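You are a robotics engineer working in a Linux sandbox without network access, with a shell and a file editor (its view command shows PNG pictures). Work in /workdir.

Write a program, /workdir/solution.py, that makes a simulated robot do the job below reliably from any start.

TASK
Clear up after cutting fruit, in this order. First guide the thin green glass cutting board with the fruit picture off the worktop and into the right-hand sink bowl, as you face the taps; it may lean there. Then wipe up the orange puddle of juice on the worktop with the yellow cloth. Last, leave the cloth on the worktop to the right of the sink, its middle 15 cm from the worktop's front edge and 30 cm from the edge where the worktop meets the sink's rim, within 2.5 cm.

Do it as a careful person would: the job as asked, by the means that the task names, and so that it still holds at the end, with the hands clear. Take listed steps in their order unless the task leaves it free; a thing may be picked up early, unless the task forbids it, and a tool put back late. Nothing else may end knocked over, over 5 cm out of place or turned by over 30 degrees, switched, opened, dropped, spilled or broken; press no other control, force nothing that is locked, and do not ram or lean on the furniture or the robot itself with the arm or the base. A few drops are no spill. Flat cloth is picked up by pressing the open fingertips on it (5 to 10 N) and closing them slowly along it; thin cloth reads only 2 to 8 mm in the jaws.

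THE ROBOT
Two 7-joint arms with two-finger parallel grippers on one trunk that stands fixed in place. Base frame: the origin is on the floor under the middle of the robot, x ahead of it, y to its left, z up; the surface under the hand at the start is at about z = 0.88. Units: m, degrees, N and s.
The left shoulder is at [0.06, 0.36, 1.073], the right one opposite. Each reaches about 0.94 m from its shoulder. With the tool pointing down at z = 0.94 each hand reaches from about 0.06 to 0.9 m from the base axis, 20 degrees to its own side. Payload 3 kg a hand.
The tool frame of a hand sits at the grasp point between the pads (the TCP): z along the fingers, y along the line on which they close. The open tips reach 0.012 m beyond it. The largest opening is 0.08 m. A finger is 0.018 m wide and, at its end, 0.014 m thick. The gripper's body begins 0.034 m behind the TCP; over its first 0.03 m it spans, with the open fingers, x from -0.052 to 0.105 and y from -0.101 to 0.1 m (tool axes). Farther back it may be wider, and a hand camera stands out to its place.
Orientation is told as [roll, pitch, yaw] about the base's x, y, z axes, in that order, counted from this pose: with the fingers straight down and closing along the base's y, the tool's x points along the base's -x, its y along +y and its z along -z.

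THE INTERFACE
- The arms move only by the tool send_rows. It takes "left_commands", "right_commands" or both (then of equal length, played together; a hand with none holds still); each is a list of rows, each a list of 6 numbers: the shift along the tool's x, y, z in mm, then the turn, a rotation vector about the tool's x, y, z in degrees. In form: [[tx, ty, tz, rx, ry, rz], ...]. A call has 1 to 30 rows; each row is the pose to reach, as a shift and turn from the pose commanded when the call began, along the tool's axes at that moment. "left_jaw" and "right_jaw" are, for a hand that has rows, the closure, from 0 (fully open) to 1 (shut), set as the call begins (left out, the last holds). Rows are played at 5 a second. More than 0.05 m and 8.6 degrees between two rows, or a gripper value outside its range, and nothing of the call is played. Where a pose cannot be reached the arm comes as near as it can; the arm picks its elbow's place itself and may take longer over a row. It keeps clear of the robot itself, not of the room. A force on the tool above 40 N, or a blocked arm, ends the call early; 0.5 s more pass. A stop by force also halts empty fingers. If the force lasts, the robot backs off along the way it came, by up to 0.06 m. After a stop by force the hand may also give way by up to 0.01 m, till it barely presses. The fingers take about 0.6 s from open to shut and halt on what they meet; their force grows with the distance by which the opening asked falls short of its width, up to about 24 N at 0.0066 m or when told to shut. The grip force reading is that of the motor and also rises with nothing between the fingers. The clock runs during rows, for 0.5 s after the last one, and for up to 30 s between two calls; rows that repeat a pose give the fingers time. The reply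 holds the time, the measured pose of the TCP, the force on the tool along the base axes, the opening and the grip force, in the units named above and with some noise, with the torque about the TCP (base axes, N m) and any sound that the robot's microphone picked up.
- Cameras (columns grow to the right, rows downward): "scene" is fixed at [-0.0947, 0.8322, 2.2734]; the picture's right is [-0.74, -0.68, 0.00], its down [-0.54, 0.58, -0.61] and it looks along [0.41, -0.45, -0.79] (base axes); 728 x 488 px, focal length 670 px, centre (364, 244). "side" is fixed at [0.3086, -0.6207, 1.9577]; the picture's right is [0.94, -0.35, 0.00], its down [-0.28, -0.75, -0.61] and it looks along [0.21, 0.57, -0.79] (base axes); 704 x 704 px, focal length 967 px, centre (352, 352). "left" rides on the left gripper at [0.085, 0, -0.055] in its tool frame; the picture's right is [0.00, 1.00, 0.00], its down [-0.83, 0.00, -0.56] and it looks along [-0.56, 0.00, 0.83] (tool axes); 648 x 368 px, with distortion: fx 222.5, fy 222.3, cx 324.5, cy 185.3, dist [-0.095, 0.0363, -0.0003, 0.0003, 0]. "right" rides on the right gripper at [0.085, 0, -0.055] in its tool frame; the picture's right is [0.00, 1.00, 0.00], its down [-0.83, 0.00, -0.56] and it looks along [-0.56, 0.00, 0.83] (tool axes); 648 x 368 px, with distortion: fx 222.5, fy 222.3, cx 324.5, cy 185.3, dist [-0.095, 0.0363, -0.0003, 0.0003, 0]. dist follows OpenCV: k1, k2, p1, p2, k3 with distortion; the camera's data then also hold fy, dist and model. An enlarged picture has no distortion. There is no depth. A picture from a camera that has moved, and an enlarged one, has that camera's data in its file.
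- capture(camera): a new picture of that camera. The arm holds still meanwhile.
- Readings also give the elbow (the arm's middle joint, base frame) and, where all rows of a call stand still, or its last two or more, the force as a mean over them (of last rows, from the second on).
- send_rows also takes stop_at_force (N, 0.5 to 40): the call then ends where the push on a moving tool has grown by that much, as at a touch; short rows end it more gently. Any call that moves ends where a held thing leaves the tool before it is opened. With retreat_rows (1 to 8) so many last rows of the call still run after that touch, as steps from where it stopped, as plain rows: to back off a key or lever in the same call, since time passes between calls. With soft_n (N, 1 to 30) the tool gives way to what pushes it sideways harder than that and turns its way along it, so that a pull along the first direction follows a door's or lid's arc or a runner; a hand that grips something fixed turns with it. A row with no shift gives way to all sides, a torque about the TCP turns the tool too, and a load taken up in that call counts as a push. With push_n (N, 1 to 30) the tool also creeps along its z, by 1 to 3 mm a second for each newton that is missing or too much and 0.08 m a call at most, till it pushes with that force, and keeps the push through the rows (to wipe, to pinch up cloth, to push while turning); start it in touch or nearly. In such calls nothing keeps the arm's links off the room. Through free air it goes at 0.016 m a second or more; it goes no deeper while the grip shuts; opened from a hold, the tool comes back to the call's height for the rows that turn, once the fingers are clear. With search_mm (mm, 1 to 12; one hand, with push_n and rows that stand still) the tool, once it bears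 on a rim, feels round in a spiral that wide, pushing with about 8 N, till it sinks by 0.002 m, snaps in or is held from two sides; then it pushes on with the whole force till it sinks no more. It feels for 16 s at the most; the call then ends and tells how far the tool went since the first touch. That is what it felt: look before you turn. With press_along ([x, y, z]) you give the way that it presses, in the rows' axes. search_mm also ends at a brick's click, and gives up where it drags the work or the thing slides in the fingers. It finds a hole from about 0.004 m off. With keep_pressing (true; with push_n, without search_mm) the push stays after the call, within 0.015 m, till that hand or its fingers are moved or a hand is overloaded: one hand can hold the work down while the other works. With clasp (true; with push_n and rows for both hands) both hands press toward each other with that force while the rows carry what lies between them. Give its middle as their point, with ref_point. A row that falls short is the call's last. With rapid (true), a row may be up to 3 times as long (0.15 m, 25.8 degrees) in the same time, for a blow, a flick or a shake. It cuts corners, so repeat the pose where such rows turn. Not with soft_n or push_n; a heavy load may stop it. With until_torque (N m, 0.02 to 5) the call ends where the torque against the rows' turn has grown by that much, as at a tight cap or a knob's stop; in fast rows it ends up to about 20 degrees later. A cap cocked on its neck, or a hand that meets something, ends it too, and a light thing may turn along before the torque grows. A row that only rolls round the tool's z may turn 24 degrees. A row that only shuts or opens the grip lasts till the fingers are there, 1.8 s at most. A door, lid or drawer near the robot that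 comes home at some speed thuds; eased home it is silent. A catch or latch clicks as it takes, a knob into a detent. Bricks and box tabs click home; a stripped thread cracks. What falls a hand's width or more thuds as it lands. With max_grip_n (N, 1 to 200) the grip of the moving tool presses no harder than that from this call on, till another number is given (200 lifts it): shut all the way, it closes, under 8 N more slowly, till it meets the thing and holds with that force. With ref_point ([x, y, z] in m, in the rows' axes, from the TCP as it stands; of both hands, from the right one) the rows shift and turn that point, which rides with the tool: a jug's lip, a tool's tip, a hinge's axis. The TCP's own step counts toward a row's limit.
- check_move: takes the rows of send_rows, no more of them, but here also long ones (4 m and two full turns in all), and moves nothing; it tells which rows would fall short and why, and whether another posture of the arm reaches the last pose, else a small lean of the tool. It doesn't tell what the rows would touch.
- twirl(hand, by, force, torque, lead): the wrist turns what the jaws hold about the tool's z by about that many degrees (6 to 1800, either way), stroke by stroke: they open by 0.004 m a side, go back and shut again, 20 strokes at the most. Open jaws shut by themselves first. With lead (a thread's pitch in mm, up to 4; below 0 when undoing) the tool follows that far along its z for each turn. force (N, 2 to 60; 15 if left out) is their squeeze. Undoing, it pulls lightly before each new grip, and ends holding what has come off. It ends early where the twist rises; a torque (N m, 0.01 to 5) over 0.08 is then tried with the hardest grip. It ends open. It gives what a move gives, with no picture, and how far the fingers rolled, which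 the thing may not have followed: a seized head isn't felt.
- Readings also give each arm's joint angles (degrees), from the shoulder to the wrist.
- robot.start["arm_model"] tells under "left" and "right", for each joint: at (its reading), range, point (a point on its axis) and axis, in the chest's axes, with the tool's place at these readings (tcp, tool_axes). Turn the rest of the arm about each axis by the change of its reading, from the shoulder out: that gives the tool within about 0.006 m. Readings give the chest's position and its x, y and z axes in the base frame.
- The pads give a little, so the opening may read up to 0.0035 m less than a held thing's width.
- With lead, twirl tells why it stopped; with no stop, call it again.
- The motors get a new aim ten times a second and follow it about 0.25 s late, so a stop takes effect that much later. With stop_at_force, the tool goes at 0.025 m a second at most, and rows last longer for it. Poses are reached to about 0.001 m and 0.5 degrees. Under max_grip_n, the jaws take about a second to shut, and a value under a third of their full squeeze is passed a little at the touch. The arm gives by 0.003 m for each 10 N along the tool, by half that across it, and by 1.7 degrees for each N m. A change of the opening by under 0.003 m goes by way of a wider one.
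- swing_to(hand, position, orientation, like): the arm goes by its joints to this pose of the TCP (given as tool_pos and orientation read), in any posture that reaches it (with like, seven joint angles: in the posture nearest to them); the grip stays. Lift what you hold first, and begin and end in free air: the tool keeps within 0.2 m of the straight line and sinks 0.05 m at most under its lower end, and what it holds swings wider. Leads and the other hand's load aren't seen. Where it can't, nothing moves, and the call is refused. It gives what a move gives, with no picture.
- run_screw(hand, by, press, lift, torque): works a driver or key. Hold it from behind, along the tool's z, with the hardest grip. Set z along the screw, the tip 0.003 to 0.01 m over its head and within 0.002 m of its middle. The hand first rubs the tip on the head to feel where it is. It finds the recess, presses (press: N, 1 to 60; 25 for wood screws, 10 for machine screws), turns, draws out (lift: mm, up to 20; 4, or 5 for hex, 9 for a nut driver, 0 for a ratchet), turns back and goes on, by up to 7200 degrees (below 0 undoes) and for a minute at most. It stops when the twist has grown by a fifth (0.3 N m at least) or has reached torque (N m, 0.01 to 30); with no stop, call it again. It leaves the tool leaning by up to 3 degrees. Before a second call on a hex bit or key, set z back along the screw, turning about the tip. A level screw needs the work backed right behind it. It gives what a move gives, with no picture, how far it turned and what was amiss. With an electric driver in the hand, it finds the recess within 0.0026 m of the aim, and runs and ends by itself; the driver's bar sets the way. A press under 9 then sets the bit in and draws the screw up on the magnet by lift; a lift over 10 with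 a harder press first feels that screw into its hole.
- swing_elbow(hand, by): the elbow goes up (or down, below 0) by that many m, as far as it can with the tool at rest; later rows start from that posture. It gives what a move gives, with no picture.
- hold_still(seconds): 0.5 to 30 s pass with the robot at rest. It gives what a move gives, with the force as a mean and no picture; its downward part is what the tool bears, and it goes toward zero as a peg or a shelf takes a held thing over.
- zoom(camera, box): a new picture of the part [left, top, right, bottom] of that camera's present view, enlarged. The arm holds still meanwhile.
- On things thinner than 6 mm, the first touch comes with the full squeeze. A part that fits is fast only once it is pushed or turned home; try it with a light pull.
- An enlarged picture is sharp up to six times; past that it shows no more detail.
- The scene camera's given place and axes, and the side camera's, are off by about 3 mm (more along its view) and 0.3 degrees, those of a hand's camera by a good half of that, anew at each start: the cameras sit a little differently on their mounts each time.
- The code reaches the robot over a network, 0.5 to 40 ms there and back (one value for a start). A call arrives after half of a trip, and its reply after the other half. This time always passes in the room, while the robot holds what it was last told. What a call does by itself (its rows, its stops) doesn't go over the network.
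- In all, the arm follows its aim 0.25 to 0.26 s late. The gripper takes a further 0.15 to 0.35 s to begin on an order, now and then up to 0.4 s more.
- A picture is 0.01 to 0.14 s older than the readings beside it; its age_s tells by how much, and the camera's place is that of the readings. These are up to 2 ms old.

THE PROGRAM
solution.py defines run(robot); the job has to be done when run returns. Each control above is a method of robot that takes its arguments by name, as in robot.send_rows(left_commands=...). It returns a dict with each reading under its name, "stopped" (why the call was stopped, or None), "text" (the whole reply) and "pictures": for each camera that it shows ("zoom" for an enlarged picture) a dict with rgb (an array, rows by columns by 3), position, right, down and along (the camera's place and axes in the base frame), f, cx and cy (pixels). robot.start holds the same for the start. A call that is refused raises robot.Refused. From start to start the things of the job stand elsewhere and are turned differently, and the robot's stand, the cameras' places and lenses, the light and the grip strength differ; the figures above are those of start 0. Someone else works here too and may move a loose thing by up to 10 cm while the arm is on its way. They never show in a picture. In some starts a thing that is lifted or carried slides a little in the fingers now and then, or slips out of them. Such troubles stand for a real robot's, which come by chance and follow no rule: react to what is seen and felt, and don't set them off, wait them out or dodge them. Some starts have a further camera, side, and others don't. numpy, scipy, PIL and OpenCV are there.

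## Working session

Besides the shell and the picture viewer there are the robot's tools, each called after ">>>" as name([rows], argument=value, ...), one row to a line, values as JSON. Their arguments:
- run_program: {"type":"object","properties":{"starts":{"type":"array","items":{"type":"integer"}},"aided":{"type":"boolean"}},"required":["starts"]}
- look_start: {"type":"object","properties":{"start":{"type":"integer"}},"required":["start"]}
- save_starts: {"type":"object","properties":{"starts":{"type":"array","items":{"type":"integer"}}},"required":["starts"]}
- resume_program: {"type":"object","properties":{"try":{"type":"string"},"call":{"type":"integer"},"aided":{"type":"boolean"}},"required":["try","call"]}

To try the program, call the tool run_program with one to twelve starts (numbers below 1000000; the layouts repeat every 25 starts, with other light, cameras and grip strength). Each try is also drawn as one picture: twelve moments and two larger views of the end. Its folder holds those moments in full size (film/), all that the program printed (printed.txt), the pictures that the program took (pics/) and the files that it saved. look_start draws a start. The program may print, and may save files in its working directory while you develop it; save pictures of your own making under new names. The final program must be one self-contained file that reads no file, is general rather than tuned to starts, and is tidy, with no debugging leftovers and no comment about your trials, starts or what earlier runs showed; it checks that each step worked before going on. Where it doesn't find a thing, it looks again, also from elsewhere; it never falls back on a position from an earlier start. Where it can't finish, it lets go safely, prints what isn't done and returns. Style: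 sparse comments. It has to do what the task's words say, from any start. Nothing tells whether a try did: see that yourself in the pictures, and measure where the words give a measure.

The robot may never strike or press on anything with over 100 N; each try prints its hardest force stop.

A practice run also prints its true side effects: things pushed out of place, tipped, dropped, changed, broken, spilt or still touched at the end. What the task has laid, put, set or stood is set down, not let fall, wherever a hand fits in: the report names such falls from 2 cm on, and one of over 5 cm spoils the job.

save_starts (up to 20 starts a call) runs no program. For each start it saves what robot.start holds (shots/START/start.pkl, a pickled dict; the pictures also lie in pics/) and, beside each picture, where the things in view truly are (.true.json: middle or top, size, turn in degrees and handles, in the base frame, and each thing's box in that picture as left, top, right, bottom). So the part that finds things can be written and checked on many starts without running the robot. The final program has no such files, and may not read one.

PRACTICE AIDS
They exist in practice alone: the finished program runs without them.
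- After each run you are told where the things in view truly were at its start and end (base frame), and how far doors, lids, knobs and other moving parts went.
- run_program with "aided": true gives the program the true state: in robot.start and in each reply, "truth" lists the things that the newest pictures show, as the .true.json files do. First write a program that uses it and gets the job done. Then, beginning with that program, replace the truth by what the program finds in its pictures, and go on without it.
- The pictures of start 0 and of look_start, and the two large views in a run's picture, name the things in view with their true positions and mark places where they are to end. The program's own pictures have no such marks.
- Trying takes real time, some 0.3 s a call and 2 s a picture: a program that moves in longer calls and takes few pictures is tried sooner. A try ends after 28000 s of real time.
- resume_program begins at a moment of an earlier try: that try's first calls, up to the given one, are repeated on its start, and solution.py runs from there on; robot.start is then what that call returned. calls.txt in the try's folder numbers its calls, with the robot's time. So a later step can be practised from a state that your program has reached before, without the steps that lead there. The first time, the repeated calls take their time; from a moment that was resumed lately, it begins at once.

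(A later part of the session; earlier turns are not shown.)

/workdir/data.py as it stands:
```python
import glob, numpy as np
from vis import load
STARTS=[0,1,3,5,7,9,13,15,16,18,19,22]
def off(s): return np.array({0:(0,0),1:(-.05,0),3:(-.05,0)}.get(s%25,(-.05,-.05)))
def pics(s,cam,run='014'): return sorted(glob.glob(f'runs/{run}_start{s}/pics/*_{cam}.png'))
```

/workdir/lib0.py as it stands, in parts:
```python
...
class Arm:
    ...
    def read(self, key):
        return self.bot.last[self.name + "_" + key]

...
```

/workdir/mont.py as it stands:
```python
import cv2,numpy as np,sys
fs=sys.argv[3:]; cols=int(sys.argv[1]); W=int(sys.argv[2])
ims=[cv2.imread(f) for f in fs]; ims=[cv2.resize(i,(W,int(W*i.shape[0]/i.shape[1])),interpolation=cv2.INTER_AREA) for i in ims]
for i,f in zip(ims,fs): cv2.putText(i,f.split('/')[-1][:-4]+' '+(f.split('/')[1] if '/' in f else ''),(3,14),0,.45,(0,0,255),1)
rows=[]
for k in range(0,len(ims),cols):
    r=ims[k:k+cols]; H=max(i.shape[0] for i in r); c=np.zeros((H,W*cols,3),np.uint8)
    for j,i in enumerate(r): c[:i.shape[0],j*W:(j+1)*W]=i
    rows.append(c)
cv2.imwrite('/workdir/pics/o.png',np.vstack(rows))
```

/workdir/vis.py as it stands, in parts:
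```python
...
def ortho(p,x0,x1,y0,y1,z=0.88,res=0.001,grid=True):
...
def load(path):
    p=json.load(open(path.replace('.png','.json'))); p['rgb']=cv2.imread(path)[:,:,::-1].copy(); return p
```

View /workdir/pics/o.png

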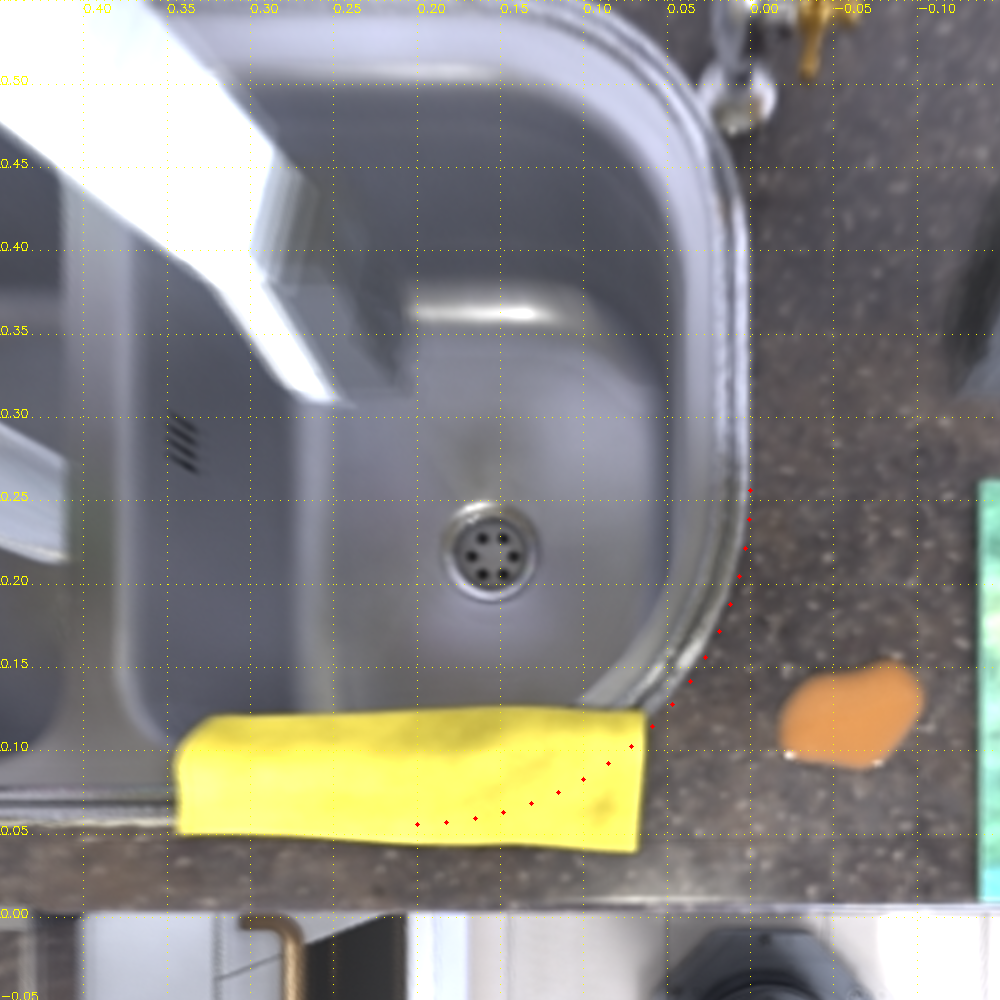

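```bash
cd /workdir; cat > p_head.py <<'E'
"""Put the glass board into the sink, wipe up the juice and lay the cloth down.

Places are told in the worktop's frame, which is measured first: x runs back from the front
edge, y runs left from the right-hand side of the sink's rim, and z is the base's own.
"""
import cv2
import numpy as np
from scipy.spatial.transform import Rotation

TOP = 0.88
CLOTH_GOAL = np.array([0.15, -0.30])

BOARD_LENGTH, BOARD_WIDTH, BOARD_THICKNESS = 0.349, 0.252, 0.004
RIM_FRONT, RIM_RADIUS = 0.056, 0.205
BOWL_MIDDLE_X, BOWL_FRONT, BOWL_BACK = 0.302, 0.095, 0.505
BOWL_RIGHT, BOWL_LEFT, BOWL_FLOOR = 0.045, 0.38, TOP - 0.151

TIP = 0.012
DOWN = np.diag([-1.0, 1.0, -1.0])
UP = np.array([0.0, 0.0, 1.0])


class Trouble(Exception):
    pass


def turn(axis, degrees):
    return Rotation.from_euler(axis, degrees, degrees=True).as_matrix()


def facing(roll=0.0, pitch=0.0, yaw=0.0):
    return turn("xyz", [roll, pitch, yaw]) @ DOWN


def heading(degrees):
    return np.array([np.cos(np.radians(degrees)), np.sin(np.radians(degrees))])


def at(xy, z):
    return np.array([xy[0], xy[1], z])


class Frame:
    def __init__(self):
        self.origin, self.axes = np.zeros(3), np.eye(3)

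    def shift(self, x, y, yaw=0.0):
        self.origin = self.origin + self.axes @ [x, y, 0.0]
        self.axes = self.axes @ turn("z", yaw)


E
cat > p_see.py <<'E'
class TopView:
    """A hand camera's picture, laid out on a level plane; rows run along x, columns along y."""

    STEP = 0.0015

    def __init__(self, picture, frame, z=TOP):
        eye = frame.axes.T @ (np.array(picture["position"]) - frame.origin)
        self.xs = eye[0] + np.arange(-0.25, 0.50, self.STEP)
        self.ys = eye[1] + np.arange(-0.50, 0.50, self.STEP)
        self.x, self.y = np.meshgrid(self.xs, self.ys, indexing="ij")
        rays = (np.dstack([self.x, self.y, np.full_like(self.x, z)]) - eye) @ frame.axes.T
        depth = np.maximum(rays @ picture["along"], 1e-3)
        a, b = rays @ picture["right"] / depth, rays @ picture["down"] / depth
        r2 = np.minimum(a * a + b * b, 10.0)
        k1, k2, p1, p2, k3 = picture.get("dist") or (0.0,) * 5
        gain = 1 + k1 * r2 + k2 * r2 ** 2 + k3 * r2 ** 3
        u = picture["cx"] + picture["f"] * (a * gain + 2 * p1 * a * b + p2 * (r2 + 2 * a * a)) - 0.5
        v = picture["cy"] + picture.get("fy", picture["f"]) * (b * gain + p1 * (r2 + 2 * b * b) + 2 * p2 * a * b) - 0.5
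        image = np.ascontiguousarray(picture["rgb"])
        fingers = (b > 0.75) | ((b > 0.24) & (np.abs(a) > 0.26))
        self.valid = (r2 < 3.0) & ~fingers & (u > 1) & (v > 1) & (u < image.shape[1] - 2) & (v < image.shape[0] - 2)
        rgb = cv2.remap(image, u.astype(np.float32), v.astype(np.float32), cv2.INTER_LINEAR)
        rgb = cv2.GaussianBlur(rgb.astype(np.float32) / 255, (0, 0), 0.8)
        self.log = np.log(rgb + 0.03)
        self.hue, self.saturation, self.value = cv2.split(cv2.cvtColor(rgb, cv2.COLOR_RGB2HSV))

    def sample(self, layer, x, y):
        layer = np.where(self.valid, layer, np.nan).astype(np.float32)
        x, y = np.broadcast_arrays(x, y)
        return cv2.remap(layer, ((y - self.ys[0]) / self.STEP).astype(np.float32),
                         ((x - self.xs[0]) / self.STEP).astype(np.float32), cv2.INTER_LINEAR,
                         borderMode=cv2.BORDER_CONSTANT, borderValue=float("nan"))

    def coloured(self, hues, saturation, value):
        return (self.valid & (self.hue >= hues[0]) & (self.hue < hues[1])
                & (self.saturation > saturation) & (self.value > value))

    def points(self, mask):
        return np.column_stack([self.x[mask], self.y[mask]])

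    def whole(self, mask):
        inner = cv2.erode(self.valid.astype(np.uint8), np.ones((5, 5), np.uint8), borderValue=0)
        return not (mask & (inner == 0)).any()


def morph(mask, operation, size):
    width = int(size / TopView.STEP) | 1
    disc = cv2.getStructuringElement(cv2.MORPH_ELLIPSE, (width, width))
    return cv2.morphologyEx(mask.astype(np.uint8), operation, disc) > 0


def blobs(mask, least_area):
    count, labels, stats, _ = cv2.connectedComponentsWithStats(mask.astype(np.uint8))
    areas = stats[:, cv2.CC_STAT_AREA] * TopView.STEP ** 2
    return [labels == i for i in sorted(range(1, count), key=lambda i: -areas[i]) if areas[i] >= least_area]


def filled(mask):
    hull = cv2.convexHull(cv2.findNonZero(mask.astype(np.uint8)))
    return cv2.fillConvexPoly(np.zeros(mask.shape, np.uint8), hull, 1) > 0


def mean_of_seen(values, axis, least=1):
    seen = np.isfinite(values)
    return np.where(seen, values, 0.0).sum(axis) / np.maximum(seen.sum(axis), least)


def find_front_edge(view):
    """The longest straight boundary with the dark worktop behind it, as (x at y = 0, yaw)."""
    light = view.log.mean(2)
    step = np.abs(np.roll(view.log, 2, 0) - np.roll(view.log, -2, 0)).max(2)
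    step = np.minimum(step / 0.45, 1.0) * morph(view.valid, cv2.MORPH_ERODE, 0.009)
    dark = (light < np.percentile(light[view.valid], 40) + 0.35) & (view.saturation < 0.35)
    dark_behind = cv2.blur(np.roll(dark, -12, 0).astype(np.float32), (1, 15))
    middle = view.ys.mean()
    across = np.arange(-0.42, 0.42, 0.006)

    def best(yaws, xs):
        found = []
        for yaw in yaws:
            x, y = xs[:, None] - across * np.tan(np.radians(yaw)), middle + across
            score = mean_of_seen(view.sample(step, x, y), 1, 90) * (0.3 + mean_of_seen(view.sample(dark_behind, x, y), 1, 90))
            near = score > 0.85 * score.max()
            near &= np.abs(xs - xs[score.argmax()]) < 0.005
            found.append((score.max(), xs[near].mean() if near.any() else xs[0], yaw))
        return max(found)

    _, x, yaw = best(np.arange(-24.0, 24.1, 0.5), view.xs[view.xs < view.xs[0] + 0.45])
    score, x, yaw = best(yaw + np.arange(-0.6, 0.61, 0.1), x + np.arange(-0.01, 0.01, 0.0005))
    DBG['front'] = score
    return (x + middle * np.tan(np.radians(yaw)), yaw) if score > 0.55 else None


def find_rim(view):
    """The y at which the brown worktop meets the brighter, bluer steel of the rim."""
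    x = np.arange(0.13, 0.42, 0.003)[:, None]
    bend = np.maximum(RIM_FRONT + RIM_RADIUS - x, 0.0)
    y = view.ys + RIM_RADIUS - np.sqrt(RIM_RADIUS ** 2 - bend ** 2)
    plain = np.where(view.saturation < 0.35, 1.0, np.nan)

    def rise(layer, width):
        strip = view.sample(layer * plain, x, y)
        seen = np.isfinite(strip).astype(np.float32)
        total, share = (cv2.blur(v, (width, 1)) for v in (np.nan_to_num(strip), seen))
        band = np.where(share > 0.7, total / np.maximum(share, 0.7), np.nan)
        return np.roll(band, -(width // 2 + 1), 1) - np.roll(band, width // 2 + 1, 1)

    light, blue = view.log.mean(2), view.log[..., 2] - view.log[..., 0]
    brighter = mean_of_seen(np.clip(rise(light, 7), -0.4, 0.4), 0, 40)
    bluer = mean_of_seen(np.clip(rise(blue, 25), -0.15, 0.15), 0, 40)
    score = np.maximum(brighter, 0.0) * np.maximum(bluer, 0.0)
    near = np.abs(view.ys - view.ys[score.argmax()]) < 0.01
    sharp = mean_of_seen(rise(light, 3), 0, 40)
    DBG['rim'] = score.max(), score[np.abs(view.ys - view.ys[score.argmax()]) > 0.02].max()
    return view.ys[near][sharp[near].argmax()] if score.max() > 0.008 else None


E
cat > t1.py <<'E'
DBG={}
exec(open('p_head.py').read()+open('p_see.py').read())
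from data import *
import time
for s in STARTS:
    O=off(s)+[0.48,0.17]
    out=[]
    for f in pics(s,'left')[1:3]+pics(s,'right')[1:3]:
        p=load(f); fr=Frame(); t=time.time()
        e=find_front_edge(TopView(p,fr))
        if e is None: out.append('none %.2f'%DBG['front']); continue
        fr.shift(e[0],0,e[1])
        r=find_rim(TopView(p,fr))
        if r is not None: fr.shift(0,r)
        out.append('%5.1f %5.1f %5.2f (%.2f %.3f %.3f)'%(*(1000*(fr.origin[:2]-O)),e[1],DBG['front'],*DBG['rim']))
    print(s,' | '.join(out))
print(time.time()-t)
E
python3 t1.py
```

```text
0   7.6 -170.0  1.50 (1.03 0.004 0.001) |   3.9  -0.7  0.50 (0.84 0.035 0.008) |  -3.2 -170.0 -0.10 (0.60 0.006 0.005) | 259.4 -170.0 -0.60 (0.64 0.001 0.000)
1   6.4  13.9  1.00 (0.90 0.013 0.009) |   6.5  -1.4  0.60 (0.79 0.033 0.009) |   6.9 -516.3  0.60 (0.61 0.012 0.006) | 257.3 -170.0 -0.50 (0.69 0.001 0.001)
3   7.9  13.2  1.50 (0.93 0.016 0.006) |   7.3  -4.0  0.90 (0.80 0.032 0.009) |   8.3 -170.0  0.60 (0.60 0.006 0.005) |   6.8  -4.7  0.70 (0.62 0.015 0.009)
5   5.4  12.9  1.20 (0.94 0.018 0.009) |   5.4  -2.3  0.70 (0.82 0.040 0.012) |   6.6 -514.0  0.60 (0.58 0.013 0.012) | 263.1 -120.0 -0.80 (0.85 0.001 0.000)
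7   6.3  11.1  1.20 (0.92 0.021 0.007) |   8.5  -5.6  0.50 (0.81 0.038 0.011) |   7.2 -120.0  0.60 (0.58 0.006 0.006) |   7.8  -2.0  0.30 (0.61 0.018 0.012)
9   6.4  12.0  1.10 (0.88 0.013 0.011) |   7.4  -3.3  0.70 (0.81 0.041 0.013) |   3.9 -518.8 -0.00 (0.60 0.012 0.008) | 261.6 -120.0 -0.50 (0.64 0.001 0.000)
13   5.1  10.6  1.30 (0.94 0.015 0.007) |   4.7  -4.7  0.70 (0.81 0.031 0.009) |   4.2 -120.0  0.80 (0.58 0.007 0.004) | 263.2 -120.0 -0.60 (0.68 0.001 0.000)
15   7.2  -1.8  1.00 (0.87 0.017 0.003) |   8.0  -2.0  0.70 (0.81 0.036 0.012) |   6.4  -2.0  0.60 (0.59 0.010 0.008) | 263.6 -120.0 -0.30 (0.79 0.001 0.000)
16   6.8  14.4  1.10 (0.95 0.012 0.007) |   7.6  -1.5  0.50 (0.82 0.037 0.011) |   5.9 -120.0  0.80 (0.58 0.008 0.005) |   5.6   0.3  0.70 (0.60 0.019 0.012)
18   6.1  11.6  1.30 (0.89 0.013 0.005) |   6.9  -4.5  0.70 (0.83 0.030 0.011) |  12.9 -514.5  0.60 (0.56 0.012 0.006) |  14.0 -517.5  0.70 (0.58 0.015 0.013)
19   5.9  13.8  1.20 (0.93 0.014 0.003) |   6.2  -2.3  0.60 (0.82 0.029 0.010) |   3.2 -120.0  0.70 (0.59 0.007 0.004) | 262.8 -120.0 -0.90 (0.79 0.001 0.001)
22   6.9  -5.3  0.70 (0.85 0.024 0.004) |   6.1  -5.4  0.70 (0.82 0.039 0.010) |   6.5   0.8 -0.20 (0.58 0.013 0.012) |   8.9  -3.3  0.70 (0.60 0.027 0.014)
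0.5617494583129883
```

```bash
cd /workdir; python3 - <<'E'
from vis import *
from data import *
rows=[]
for s,cam,k in [(0,'left',2),(5,'left',2),(22,'left',2),(5,'left',1),(5,'right',2)]:
    O=off(s)+[0.48,0.17]
    p=load(pics(s,cam)[k]); p['position']=np.array(p['position'])-[*O,0]
    print(p['position'])
    a=ortho(p,-0.03,0.04,-0.55,0.55,res=0.0006,grid=False)
    a=cv2.resize(a,(a.shape[1],a.shape[0]*2))
    r=int(0.04/0.0003); a[r,::10]=(0,0,255)
    rows.append(a)
cv2.imwrite('pics/o.png',np.vstack(rows))
E
```

```text
[0.0696 0.0379 1.2342]
[0.0709 0.0425 1.2333]
[0.0728 0.0409 1.2352]
[0.0286 0.2329 1.2615]
[ 0.0685 -0.3078  1.2501]
```

View /workdir/pics/o.png

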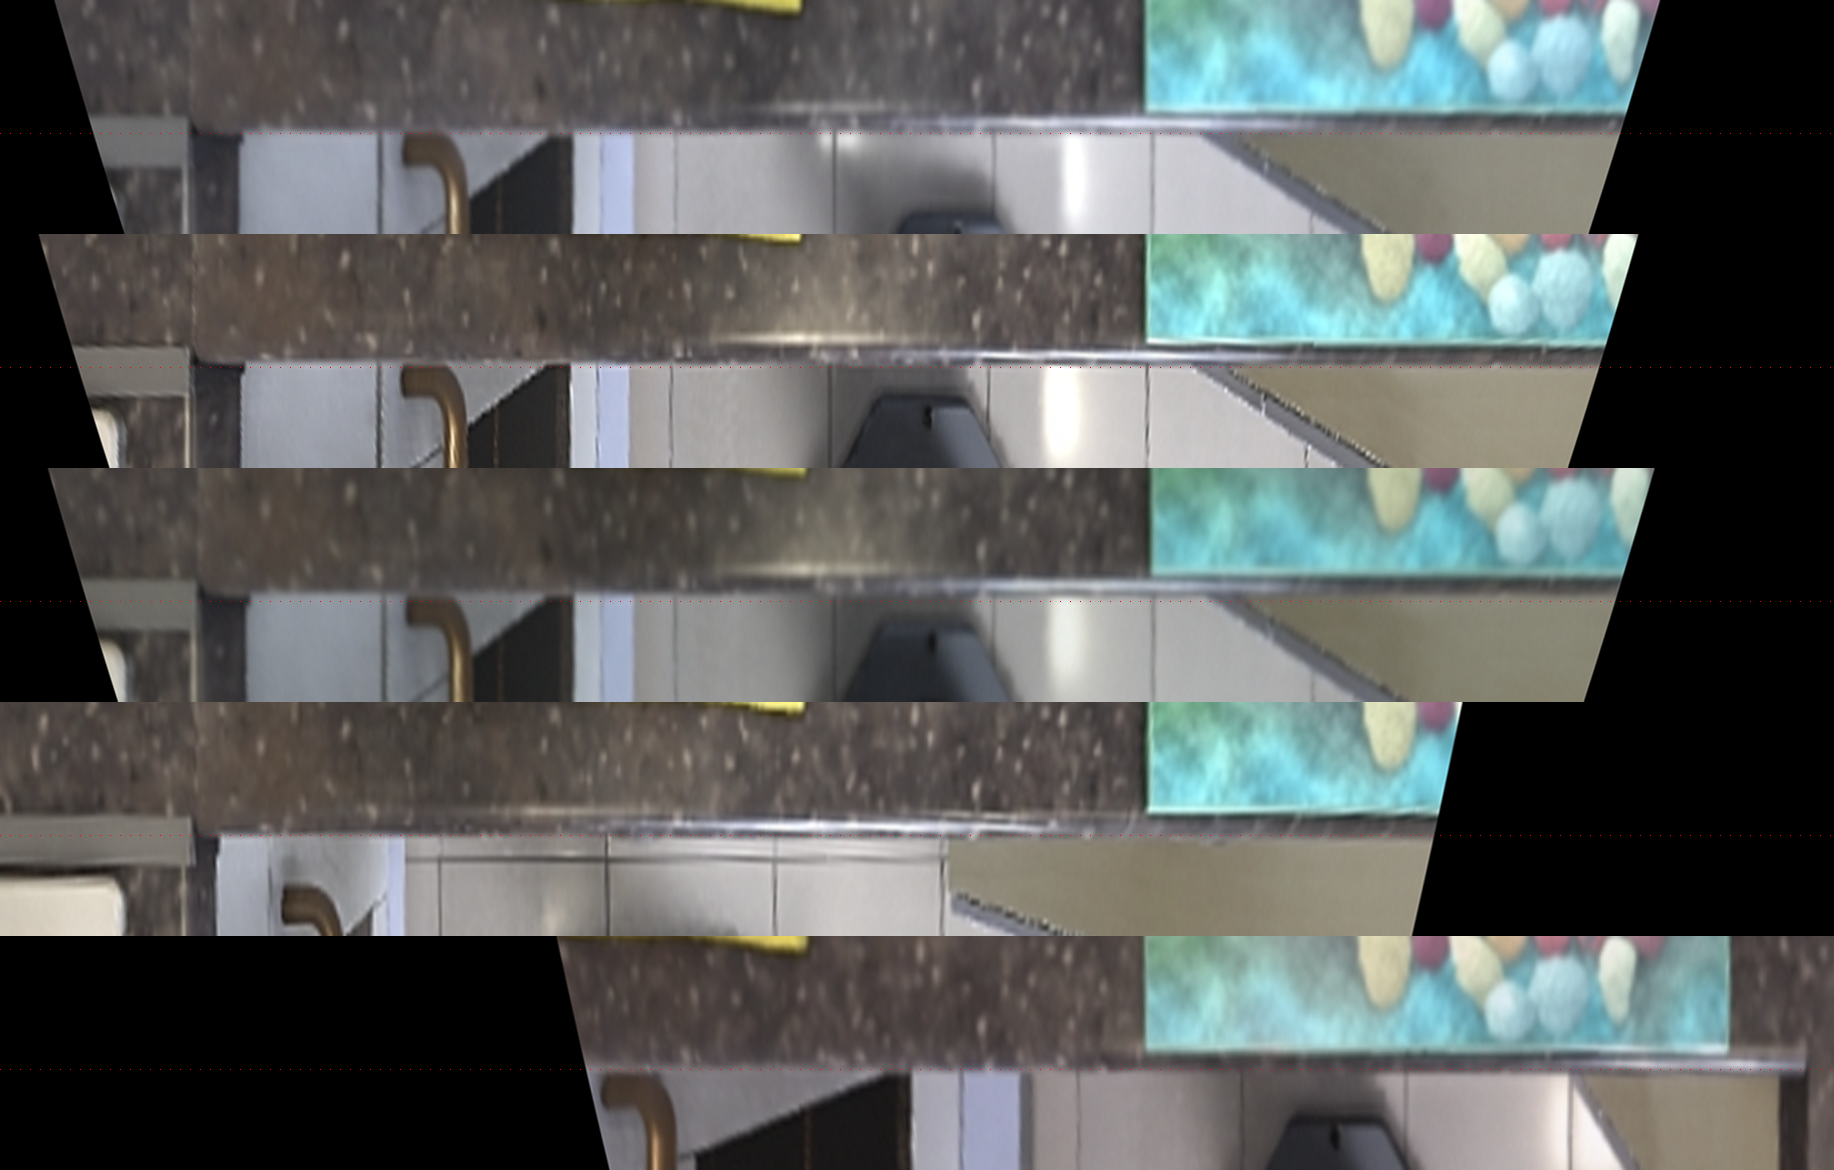

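```bash
cd /workdir; python3 - <<'E'
s=open('p_see.py').read()
i=s.index('def find_front_edge'); j=s.index('def find_rim')
s=s[:i]+'''def find_front_edge(view):
    """The long straight boundary with the dark worktop behind it, as (x at y = 0, yaw)."""
    light = view.log.mean(2)
    step = np.abs(np.roll(view.log, 2, 0) - np.roll(view.log, -2, 0)).max(2)
    step = np.minimum(step / 0.45, 1.0) * morph(view.valid, cv2.MORPH_ERODE, 0.009)
    dark = (light < np.percentile(light[view.valid], 40) + 0.35) & (view.saturation < 0.35)
    dark_behind = cv2.blur(np.roll(dark, -12, 0).astype(np.float32), (1, 15))
    middle, across = view.ys.mean(), np.arange(-0.42, 0.42, 0.004)
    xs, lines = view.xs[view.xs < view.xs[0] + 0.42], []
    for slope in np.arange(-0.45, 0.45, 0.01):
        x, y = xs[:, None] + slope * across, middle + across
        score = mean_of_seen(view.sample(step, x, y), 1, 135) * (0.3 + mean_of_seen(view.sample(dark_behind, x, y), 1, 135))
        lines.append((score.max(), xs[score.argmax()], slope))
    score, x, slope = max(lines)
    DBG['front'] = score
    if score < 0.65:
        return None

    # The rounded edge carries highlights, so the outline is the first change met from the room's side.
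    inward = np.arange(-0.014, 0.008, 0.0005)
    profile = view.sample(light, x + slope * across + inward[:, None], middle + across)
    change = np.nan_to_num(np.abs(profile - profile[:6].mean(0)))
    met = change > np.maximum(0.4 * change.max(0), 0.15)
    along, outline = across[met.any(0)], inward[met.argmax(0)][met.any(0)]
    _, shift, lean = max((np.exp(-((outline - shift - lean * along) / 0.0015) ** 2).sum(), shift, lean)
                         for shift in inward for lean in np.arange(-0.04, 0.04, 0.001))
    slope += lean
    return x + shift - slope * middle - 0.001, -np.degrees(np.arctan(slope))


'''+s[j:]
open('p_see.py','w').write(s)
E
sed -i 's/pics(s,.left.)\[1:3\]+pics(s,.right.)\[1:3\]/pics(s,"left")[1:3]/' t1.py; python3 t1.py
```

```text
0   7.0 -170.0  1.66 (1.00 0.004 0.001) |   0.1   1.4 -0.00 (0.83 0.035 0.008)
1   5.4  15.5  0.80 (0.89 0.013 0.009) |   2.8   2.2  0.06 (0.78 0.034 0.009)
3   6.7  14.8  1.20 (0.88 0.016 0.006) |   3.6  -0.3  0.23 (0.78 0.033 0.009)
5   4.9  14.5  0.86 (0.94 0.018 0.007) |   0.9   1.6 -0.06 (0.82 0.040 0.012)
7   5.4  11.2  0.97 (0.91 0.021 0.008) |   4.1  -2.0 -0.00 (0.80 0.038 0.011)
9   1.8   0.4  0.23 (0.88 0.015 0.014) |   2.9   0.5 -0.00 (0.81 0.041 0.013)
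13   0.2  15.6  0.29 (0.93 0.016 0.007) |   0.2  -0.8 -0.06 (0.80 0.031 0.009)
15   6.4  -1.7  0.86 (0.85 0.017 0.003) |   4.0   1.8 -0.00 (0.80 0.036 0.011)
16   6.2  14.5  1.03 (0.95 0.012 0.007) |   3.0   2.2 -0.06 (0.81 0.037 0.011)
18   5.6  13.2  0.97 (0.88 0.012 0.005) |   2.4  -0.8  0.06 (0.82 0.031 0.011)
19   5.7  13.8  1.15 (0.92 0.013 0.003) |   1.8   1.4 -0.00 (0.82 0.029 0.009)
22   5.9  -5.3  0.69 (0.85 0.024 0.004) |   1.8  -1.5 -0.06 (0.81 0.039 0.011)
0.789020299911499
```

```bash
cd /workdir; sed -i 's/slope \* middle - 0.001/slope * middle - 0.003/' p_see.py; cat > t2.py <<'E'
DBG={}
exec(open('p_head.py').read()+open('p_see.py').read())
from data import *
def st(v,m): 
    m=m&v.valid
    return 'h%s s%s v%s'%(np.percentile(v.hue[m],[2,50,98]).round().astype(int),np.percentile(v.saturation[m],[2,50,98]).round(2),np.percentile(v.value[m],[2,50,98]).round(2))
for s in STARTS:
    O=off(s)+[0.48,0.17]; fr=Frame(); fr.shift(*O)
    v=TopView(load(pics(s,'left')[2]),fr); w=TopView(load(pics(s,'right')[2]),fr)
    box=lambda v,a,b,c,d:(v.x>a)&(v.x<b)&(v.y>c)&(v.y<d)
    print(s,'cloth',st(v,box(v,.055,.115,.08,.32)),'| juice',st(v,box(v,.1,.135,-.08,-.035)),'| top',st(v,box(v,.01,.25,-.125,-.01)&~box(v,.07,.17,-.12,0)))
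    print('    board border',st(w,box(w,.014,.256,-.48,-.142)&~box(w,.024,.246,-.47,-.152)))
E
python3 t2.py
```

```text
0 cloth h[54 55 56] s[0.55 0.58 0.63] v[0.7  0.87 0.98] | juice h[28 29 29] s[0.55 0.57 0.59] v[0.64 0.68 0.69] | top h[  5 319 357] s[0.03 0.05 0.08] v[0.23 0.29 0.39]
    board border h[111 170 192] s[0.15 0.29 0.44] v[0.46 0.63 0.84]
1 cloth h[50 51 52] s[0.59 0.61 0.64] v[0.62 0.77 0.9 ] | juice h[25 26 27] s[0.57 0.6  0.62] v[0.57 0.6  0.61] | top h[  2 342 359] s[0.07 0.1  0.14] v[0.21 0.26 0.34]
    board border h[125 175 194] s[0.16 0.31 0.47] v[0.39 0.56 0.77]
3 cloth h[55 56 57] s[0.55 0.58 0.61] v[0.55 0.67 0.84] | juice h[27 28 29] s[0.54 0.57 0.59] v[0.53 0.55 0.56] | top h[236 292 353] s[0.03 0.05 0.08] v[0.17 0.24 0.32]
    board border h[141 179 196] s[0.22 0.35 0.49] v[0.44 0.6  0.87]
5 cloth h[51 53 56] s[0.58 0.63 0.68] v[0.64 0.85 1.  ] | juice h[28 29 29] s[0.58 0.61 0.63] v[0.68 0.72 0.73] | top h[  2  17 356] s[0.07 0.11 0.16] v[0.24 0.31 0.44]
    board border h[102 168 191] s[0.13 0.27 0.41] v[0.49 0.65 0.87]
7 cloth h[53 55 56] s[0.59 0.62 0.67] v[0.47 0.65 0.77] | juice h[28 29 30] s[0.56 0.6  0.62] v[0.5  0.53 0.54] | top h[  1  21 358] s[0.03 0.06 0.12] v[0.18 0.23 0.32]
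    board border h[127 171 191] s[0.21 0.33 0.46] v[0.44 0.61 0.83]
9 cloth h[50 52 53] s[0.6  0.62 0.67] v[0.51 0.69 0.83] | juice h[26 27 28] s[0.59 0.61 0.63] v[0.53 0.56 0.57] | top h[  0  12 359] s[0.07 0.1  0.15] v[0.19 0.24 0.32]
    board border h[116 172 193] s[0.19 0.3  0.43] v[0.52 0.67 0.88]
13 cloth h[55 57 58] s[0.56 0.58 0.62] v[0.46 0.63 0.79] | juice h[28 29 30] s[0.52 0.57 0.59] v[0.48 0.53 0.53] | top h[ 11 275 351] s[0.02 0.05 0.08] v[0.17 0.23 0.32]
    board border h[133 178 195] s[0.2  0.35 0.49] v[0.4  0.52 0.74]
15 cloth h[51 53 54] s[0.59 0.61 0.66] v[0.57 0.79 0.92] | juice h[27 27 28] s[0.56 0.6  0.61] v[0.6  0.63 0.64] | top h[  1 338 359] s[0.05 0.08 0.13] v[0.22 0.27 0.37]
    board border h[123 174 192] s[0.2  0.33 0.46] v[0.47 0.62 0.83]
16 cloth h[52 53 54] s[0.57 0.62 0.65] v[0.55 0.73 0.91] | juice h[28 28 29] s[0.57 0.6  0.62] v[0.6  0.62 0.63] | top h[  1  15 359] s[0.05 0.08 0.14] v[0.2  0.27 0.38]
    board border h[125 176 194] s[0.2  0.33 0.46] v[0.5  0.65 0.93]
18 cloth h[54 55 58] s[0.51 0.59 0.63] v[0.62 0.82 0.94] | juice h[29 30 30] s[0.54 0.58 0.59] v[0.66 0.7  0.71] | top h[  1 330 359] s[0.03 0.05 0.1 ] v[0.25 0.31 0.42]
    board border h[117 171 191] s[0.19 0.29 0.42] v[0.61 0.76 0.97]
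19 cloth h[53 54 55] s[0.58 0.61 0.64] v[0.44 0.6  0.72] | juice h[27 28 28] s[0.56 0.6  0.61] v[0.46 0.5  0.51] | top h[  1 330 359] s[0.04 0.06 0.11] v[0.17 0.21 0.29]
    board border h[134 179 196] s[0.2  0.34 0.5 ] v[0.45 0.6  0.84]
22 cloth h[53 54 56] s[0.58 0.62 0.67] v[0.56 0.75 0.89] | juice h[29 30 30] s[0.57 0.61 0.62] v[0.58 0.61 0.62] | top h[  4  22 344] s[0.05 0.09 0.15] v[0.21 0.27 0.37]
    board border h[107 165 187] s[0.18 0.29 0.4 ] v[0.49 0.62 0.8 ]
```

```bash
cd /workdir; cat >> p_see.py <<'E'
def rectangle(points):
    """Middle, length, width and yaw of the box round the points; yaw 0 has the length along y."""
    middle, (across, along), yaw = cv2.minAreaRect(points.astype(np.float32))
    if across > along:
        across, along, yaw = along, across, yaw + 90
    return np.array(middle, float), along, across, (yaw + 90) % 180 - 90


def green_of(view):
    return morph(morph(view.coloured((80, 210), 0.15, 0.3), cv2.MORPH_OPEN, 0.004), cv2.MORPH_CLOSE, 0.012)


def find_board(view):
    """Middle and yaw of the board if it lies flat and in full view."""
    parts = blobs(green_of(view), 0.012)
    if not parts:
        return None
    rows, columns = max(cv2.findContours(parts[0].astype(np.uint8), cv2.RETR_EXTERNAL, cv2.CHAIN_APPROX_NONE)[0], key=len)[:, 0].T[::-1]
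    outline = np.column_stack([view.xs[rows], view.ys[columns]])
    half = np.array([BOARD_WIDTH, BOARD_LENGTH]) / 2

    def local(pose):
        return (outline - pose[:2]) @ turn("z", pose[2])[:2, :2]

    middle, _, _, yaw = rectangle(outline)
    pose = [*middle, yaw]
    for scale in (0.01, 0.002):
        pose = least_squares(lambda q: (np.abs(local(q)) - half).max(1), pose, loss="cauchy", f_scale=scale, x_scale=[1, 1, 300]).x
    sides = [(np.abs(local(pose)[:, axis] - sign * half[axis]) < 0.004).sum() * view.STEP / (2 * half[1 - axis])
             for axis in (0, 1) for sign in (-1, 1)]
    DBG['board'] = np.round(sides, 2)
    return Thing(pose[:2], pose[2], BOARD_LENGTH, BOARD_WIDTH) if min(sides) > 0.3 else None


def cloth_of(view):
    yellow = morph(view.coloured((41, 72), 0.42, 0.25), cv2.MORPH_OPEN, 0.004)
    parts = blobs(morph(yellow, cv2.MORPH_CLOSE, 0.012), 0.005)
    return parts[0] if parts else None


def find_cloth(view):
    mask = cloth_of(view)
    if mask is None or not view.whole(mask):
        return None
    points = view.points(mask)
    _, length, width, yaw = rectangle(points)
    return Thing(points.mean(0), yaw, length, width, points)


E
sed -i 's/^from scipy.spatial/from scipy.optimize import least_squares\nfrom scipy.spatial/; s/^import cv2/from collections import namedtuple\n\nimport cv2/; s/^class Trouble/Thing = namedtuple("Thing", "middle yaw length width points", defaults=[None])\n\n\nclass Trouble/' p_head.py
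cat > t3.py <<'E'
DBG={}
exec(open('p_head.py').read()+open('p_see.py').read())
from data import *
ims=[]
for s in STARTS:
    O=off(s)+[0.48,0.17]; fr=Frame(); fr.shift(*O)
    out=[]
    for f in pics(s,'right')[1:3]:
        w=TopView(load(f),fr,TOP+0.004); b=find_board(w)
        out.append('%s %s'%(b and (np.round((b.middle-[.135,-.311])*1000,1),round(b.yaw,2)),DBG['board']))
    ims.append(green_of(w)[::-1,::-1].astype('u1')*255)
    c=find_cloth(TopView(load(pics(s,'left')[2]),fr,TOP+0.003))
    print(s,*out,c and (np.round((c.middle-[.083,.201])*1000,1),round(c.yaw,1),round(c.length,3),round(c.width,3)))
ims=[cv2.resize(i,(333,250)) for i in ims]
cv2.imwrite('pics/o.png',np.vstack([np.hstack(ims[i:i+4]) for i in (0,4,8)]))
E
python3 t3.py; cp pics/o.png pics/o1.png; python3 mont.py 3 600 runs/009_start4/pics/0{29,36,44}_right.png pics/o1.png
```

```text
0 (array([-4.9, -1.8]), np.float64(-0.35)) [0.97 0.64 0.66 0.67] (array([-3.3, -1. ]), np.float64(0.21)) [0.98 0.99 0.98 0.98] (array([-1.1, -1.7]), -1.7, 0.282, 0.086)
1 None [0.98 0.58 0.88 0.01] (array([-4.5, -2.2]), np.float64(-0.02)) [0.98 1.   0.98 0.99] (array([ 0.9, -3. ]), -1.5, 0.281, 0.086)
3 (array([ 0.8, -2.2]), np.float64(0.0)) [1.   0.56 0.86 0.86] (array([ 1.6, -2.8]), np.float64(0.05)) [1.   0.83 1.01 1.  ] (array([ 0.6, -6.4]), -1.5, 0.277, 0.083)
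5 (array([-3.7, -2.3]), np.float64(-0.24)) [0.99 0.63 0.89 0.89] (array([-3. , -1.6]), np.float64(-0.05)) [0.95 1.   0.95 0.99] (array([-0.2, -1.9]), -1.5, 0.283, 0.086)
7 (array([-0.3, -3.1]), np.float64(-0.3)) [0.99 0.64 0.88 0.87] (array([ 0.9, -3.7]), np.float64(-0.27)) [1.   0.8  1.01 1.  ] (array([  1.1, -10.8]), -1.5, 0.276, 0.084)
9 None [0.88 0.56 0.8  0.15] None [0.93 0.91 0.99 0.  ] (array([ 0.6, -6.4]), -1.4, 0.279, 0.086)
13 (array([-2.7,  0.8]), np.float64(0.16)) [1.   0.48 0.88 0.88] (array([-1.3,  1.6]), np.float64(0.21)) [1.   0.95 1.01 0.99] (array([-1.3, -6. ]), -1.4, 0.279, 0.083)
15 (array([ 0.5, -0.5]), np.float64(0.03)) [1.   0.56 0.87 0.88] (array([ 1.1, -0.3]), np.float64(0.02)) [1.   0.81 1.01 1.  ] (array([ 1.4, -4.2]), -1.6, 0.279, 0.085)
16 (array([-0.6,  0.5]), np.float64(-0.05)) [0.99 0.6  0.87 0.88] (array([ 0.6, -0.2]), np.float64(-0.01)) [1.   0.79 1.   1.  ] (array([ 1.6, -2.3]), -1.5, 0.28, 0.086)
18 (array([1.6, 0.2]), np.float64(0.03)) [0.98 0.64 0.85 0.86] (array([ 1.8, -0.8]), np.float64(0.23)) [0.98 0.98 0.9  0.98] (array([ 0.9, -4.8]), 0.0, 0.282, 0.085)
19 (array([-4.7, -1.1]), np.float64(0.28)) [1.   0.44 0.87 0.88] (array([-3.8, -1.1]), np.float64(0.13)) [1.   0.79 1.01 1.  ] (array([-0.3, -4.5]), -1.5, 0.279, 0.084)
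22 (array([2.7, 0.8]), np.float64(-0.42)) [0.98 0.63 0.85 0.85] (array([2.7, 1. ]), np.float64(-0.52)) [0.78 0.8  0.98 0.69] (array([ 0.1, -4.6]), -1.4, 0.283, 0.086)
```

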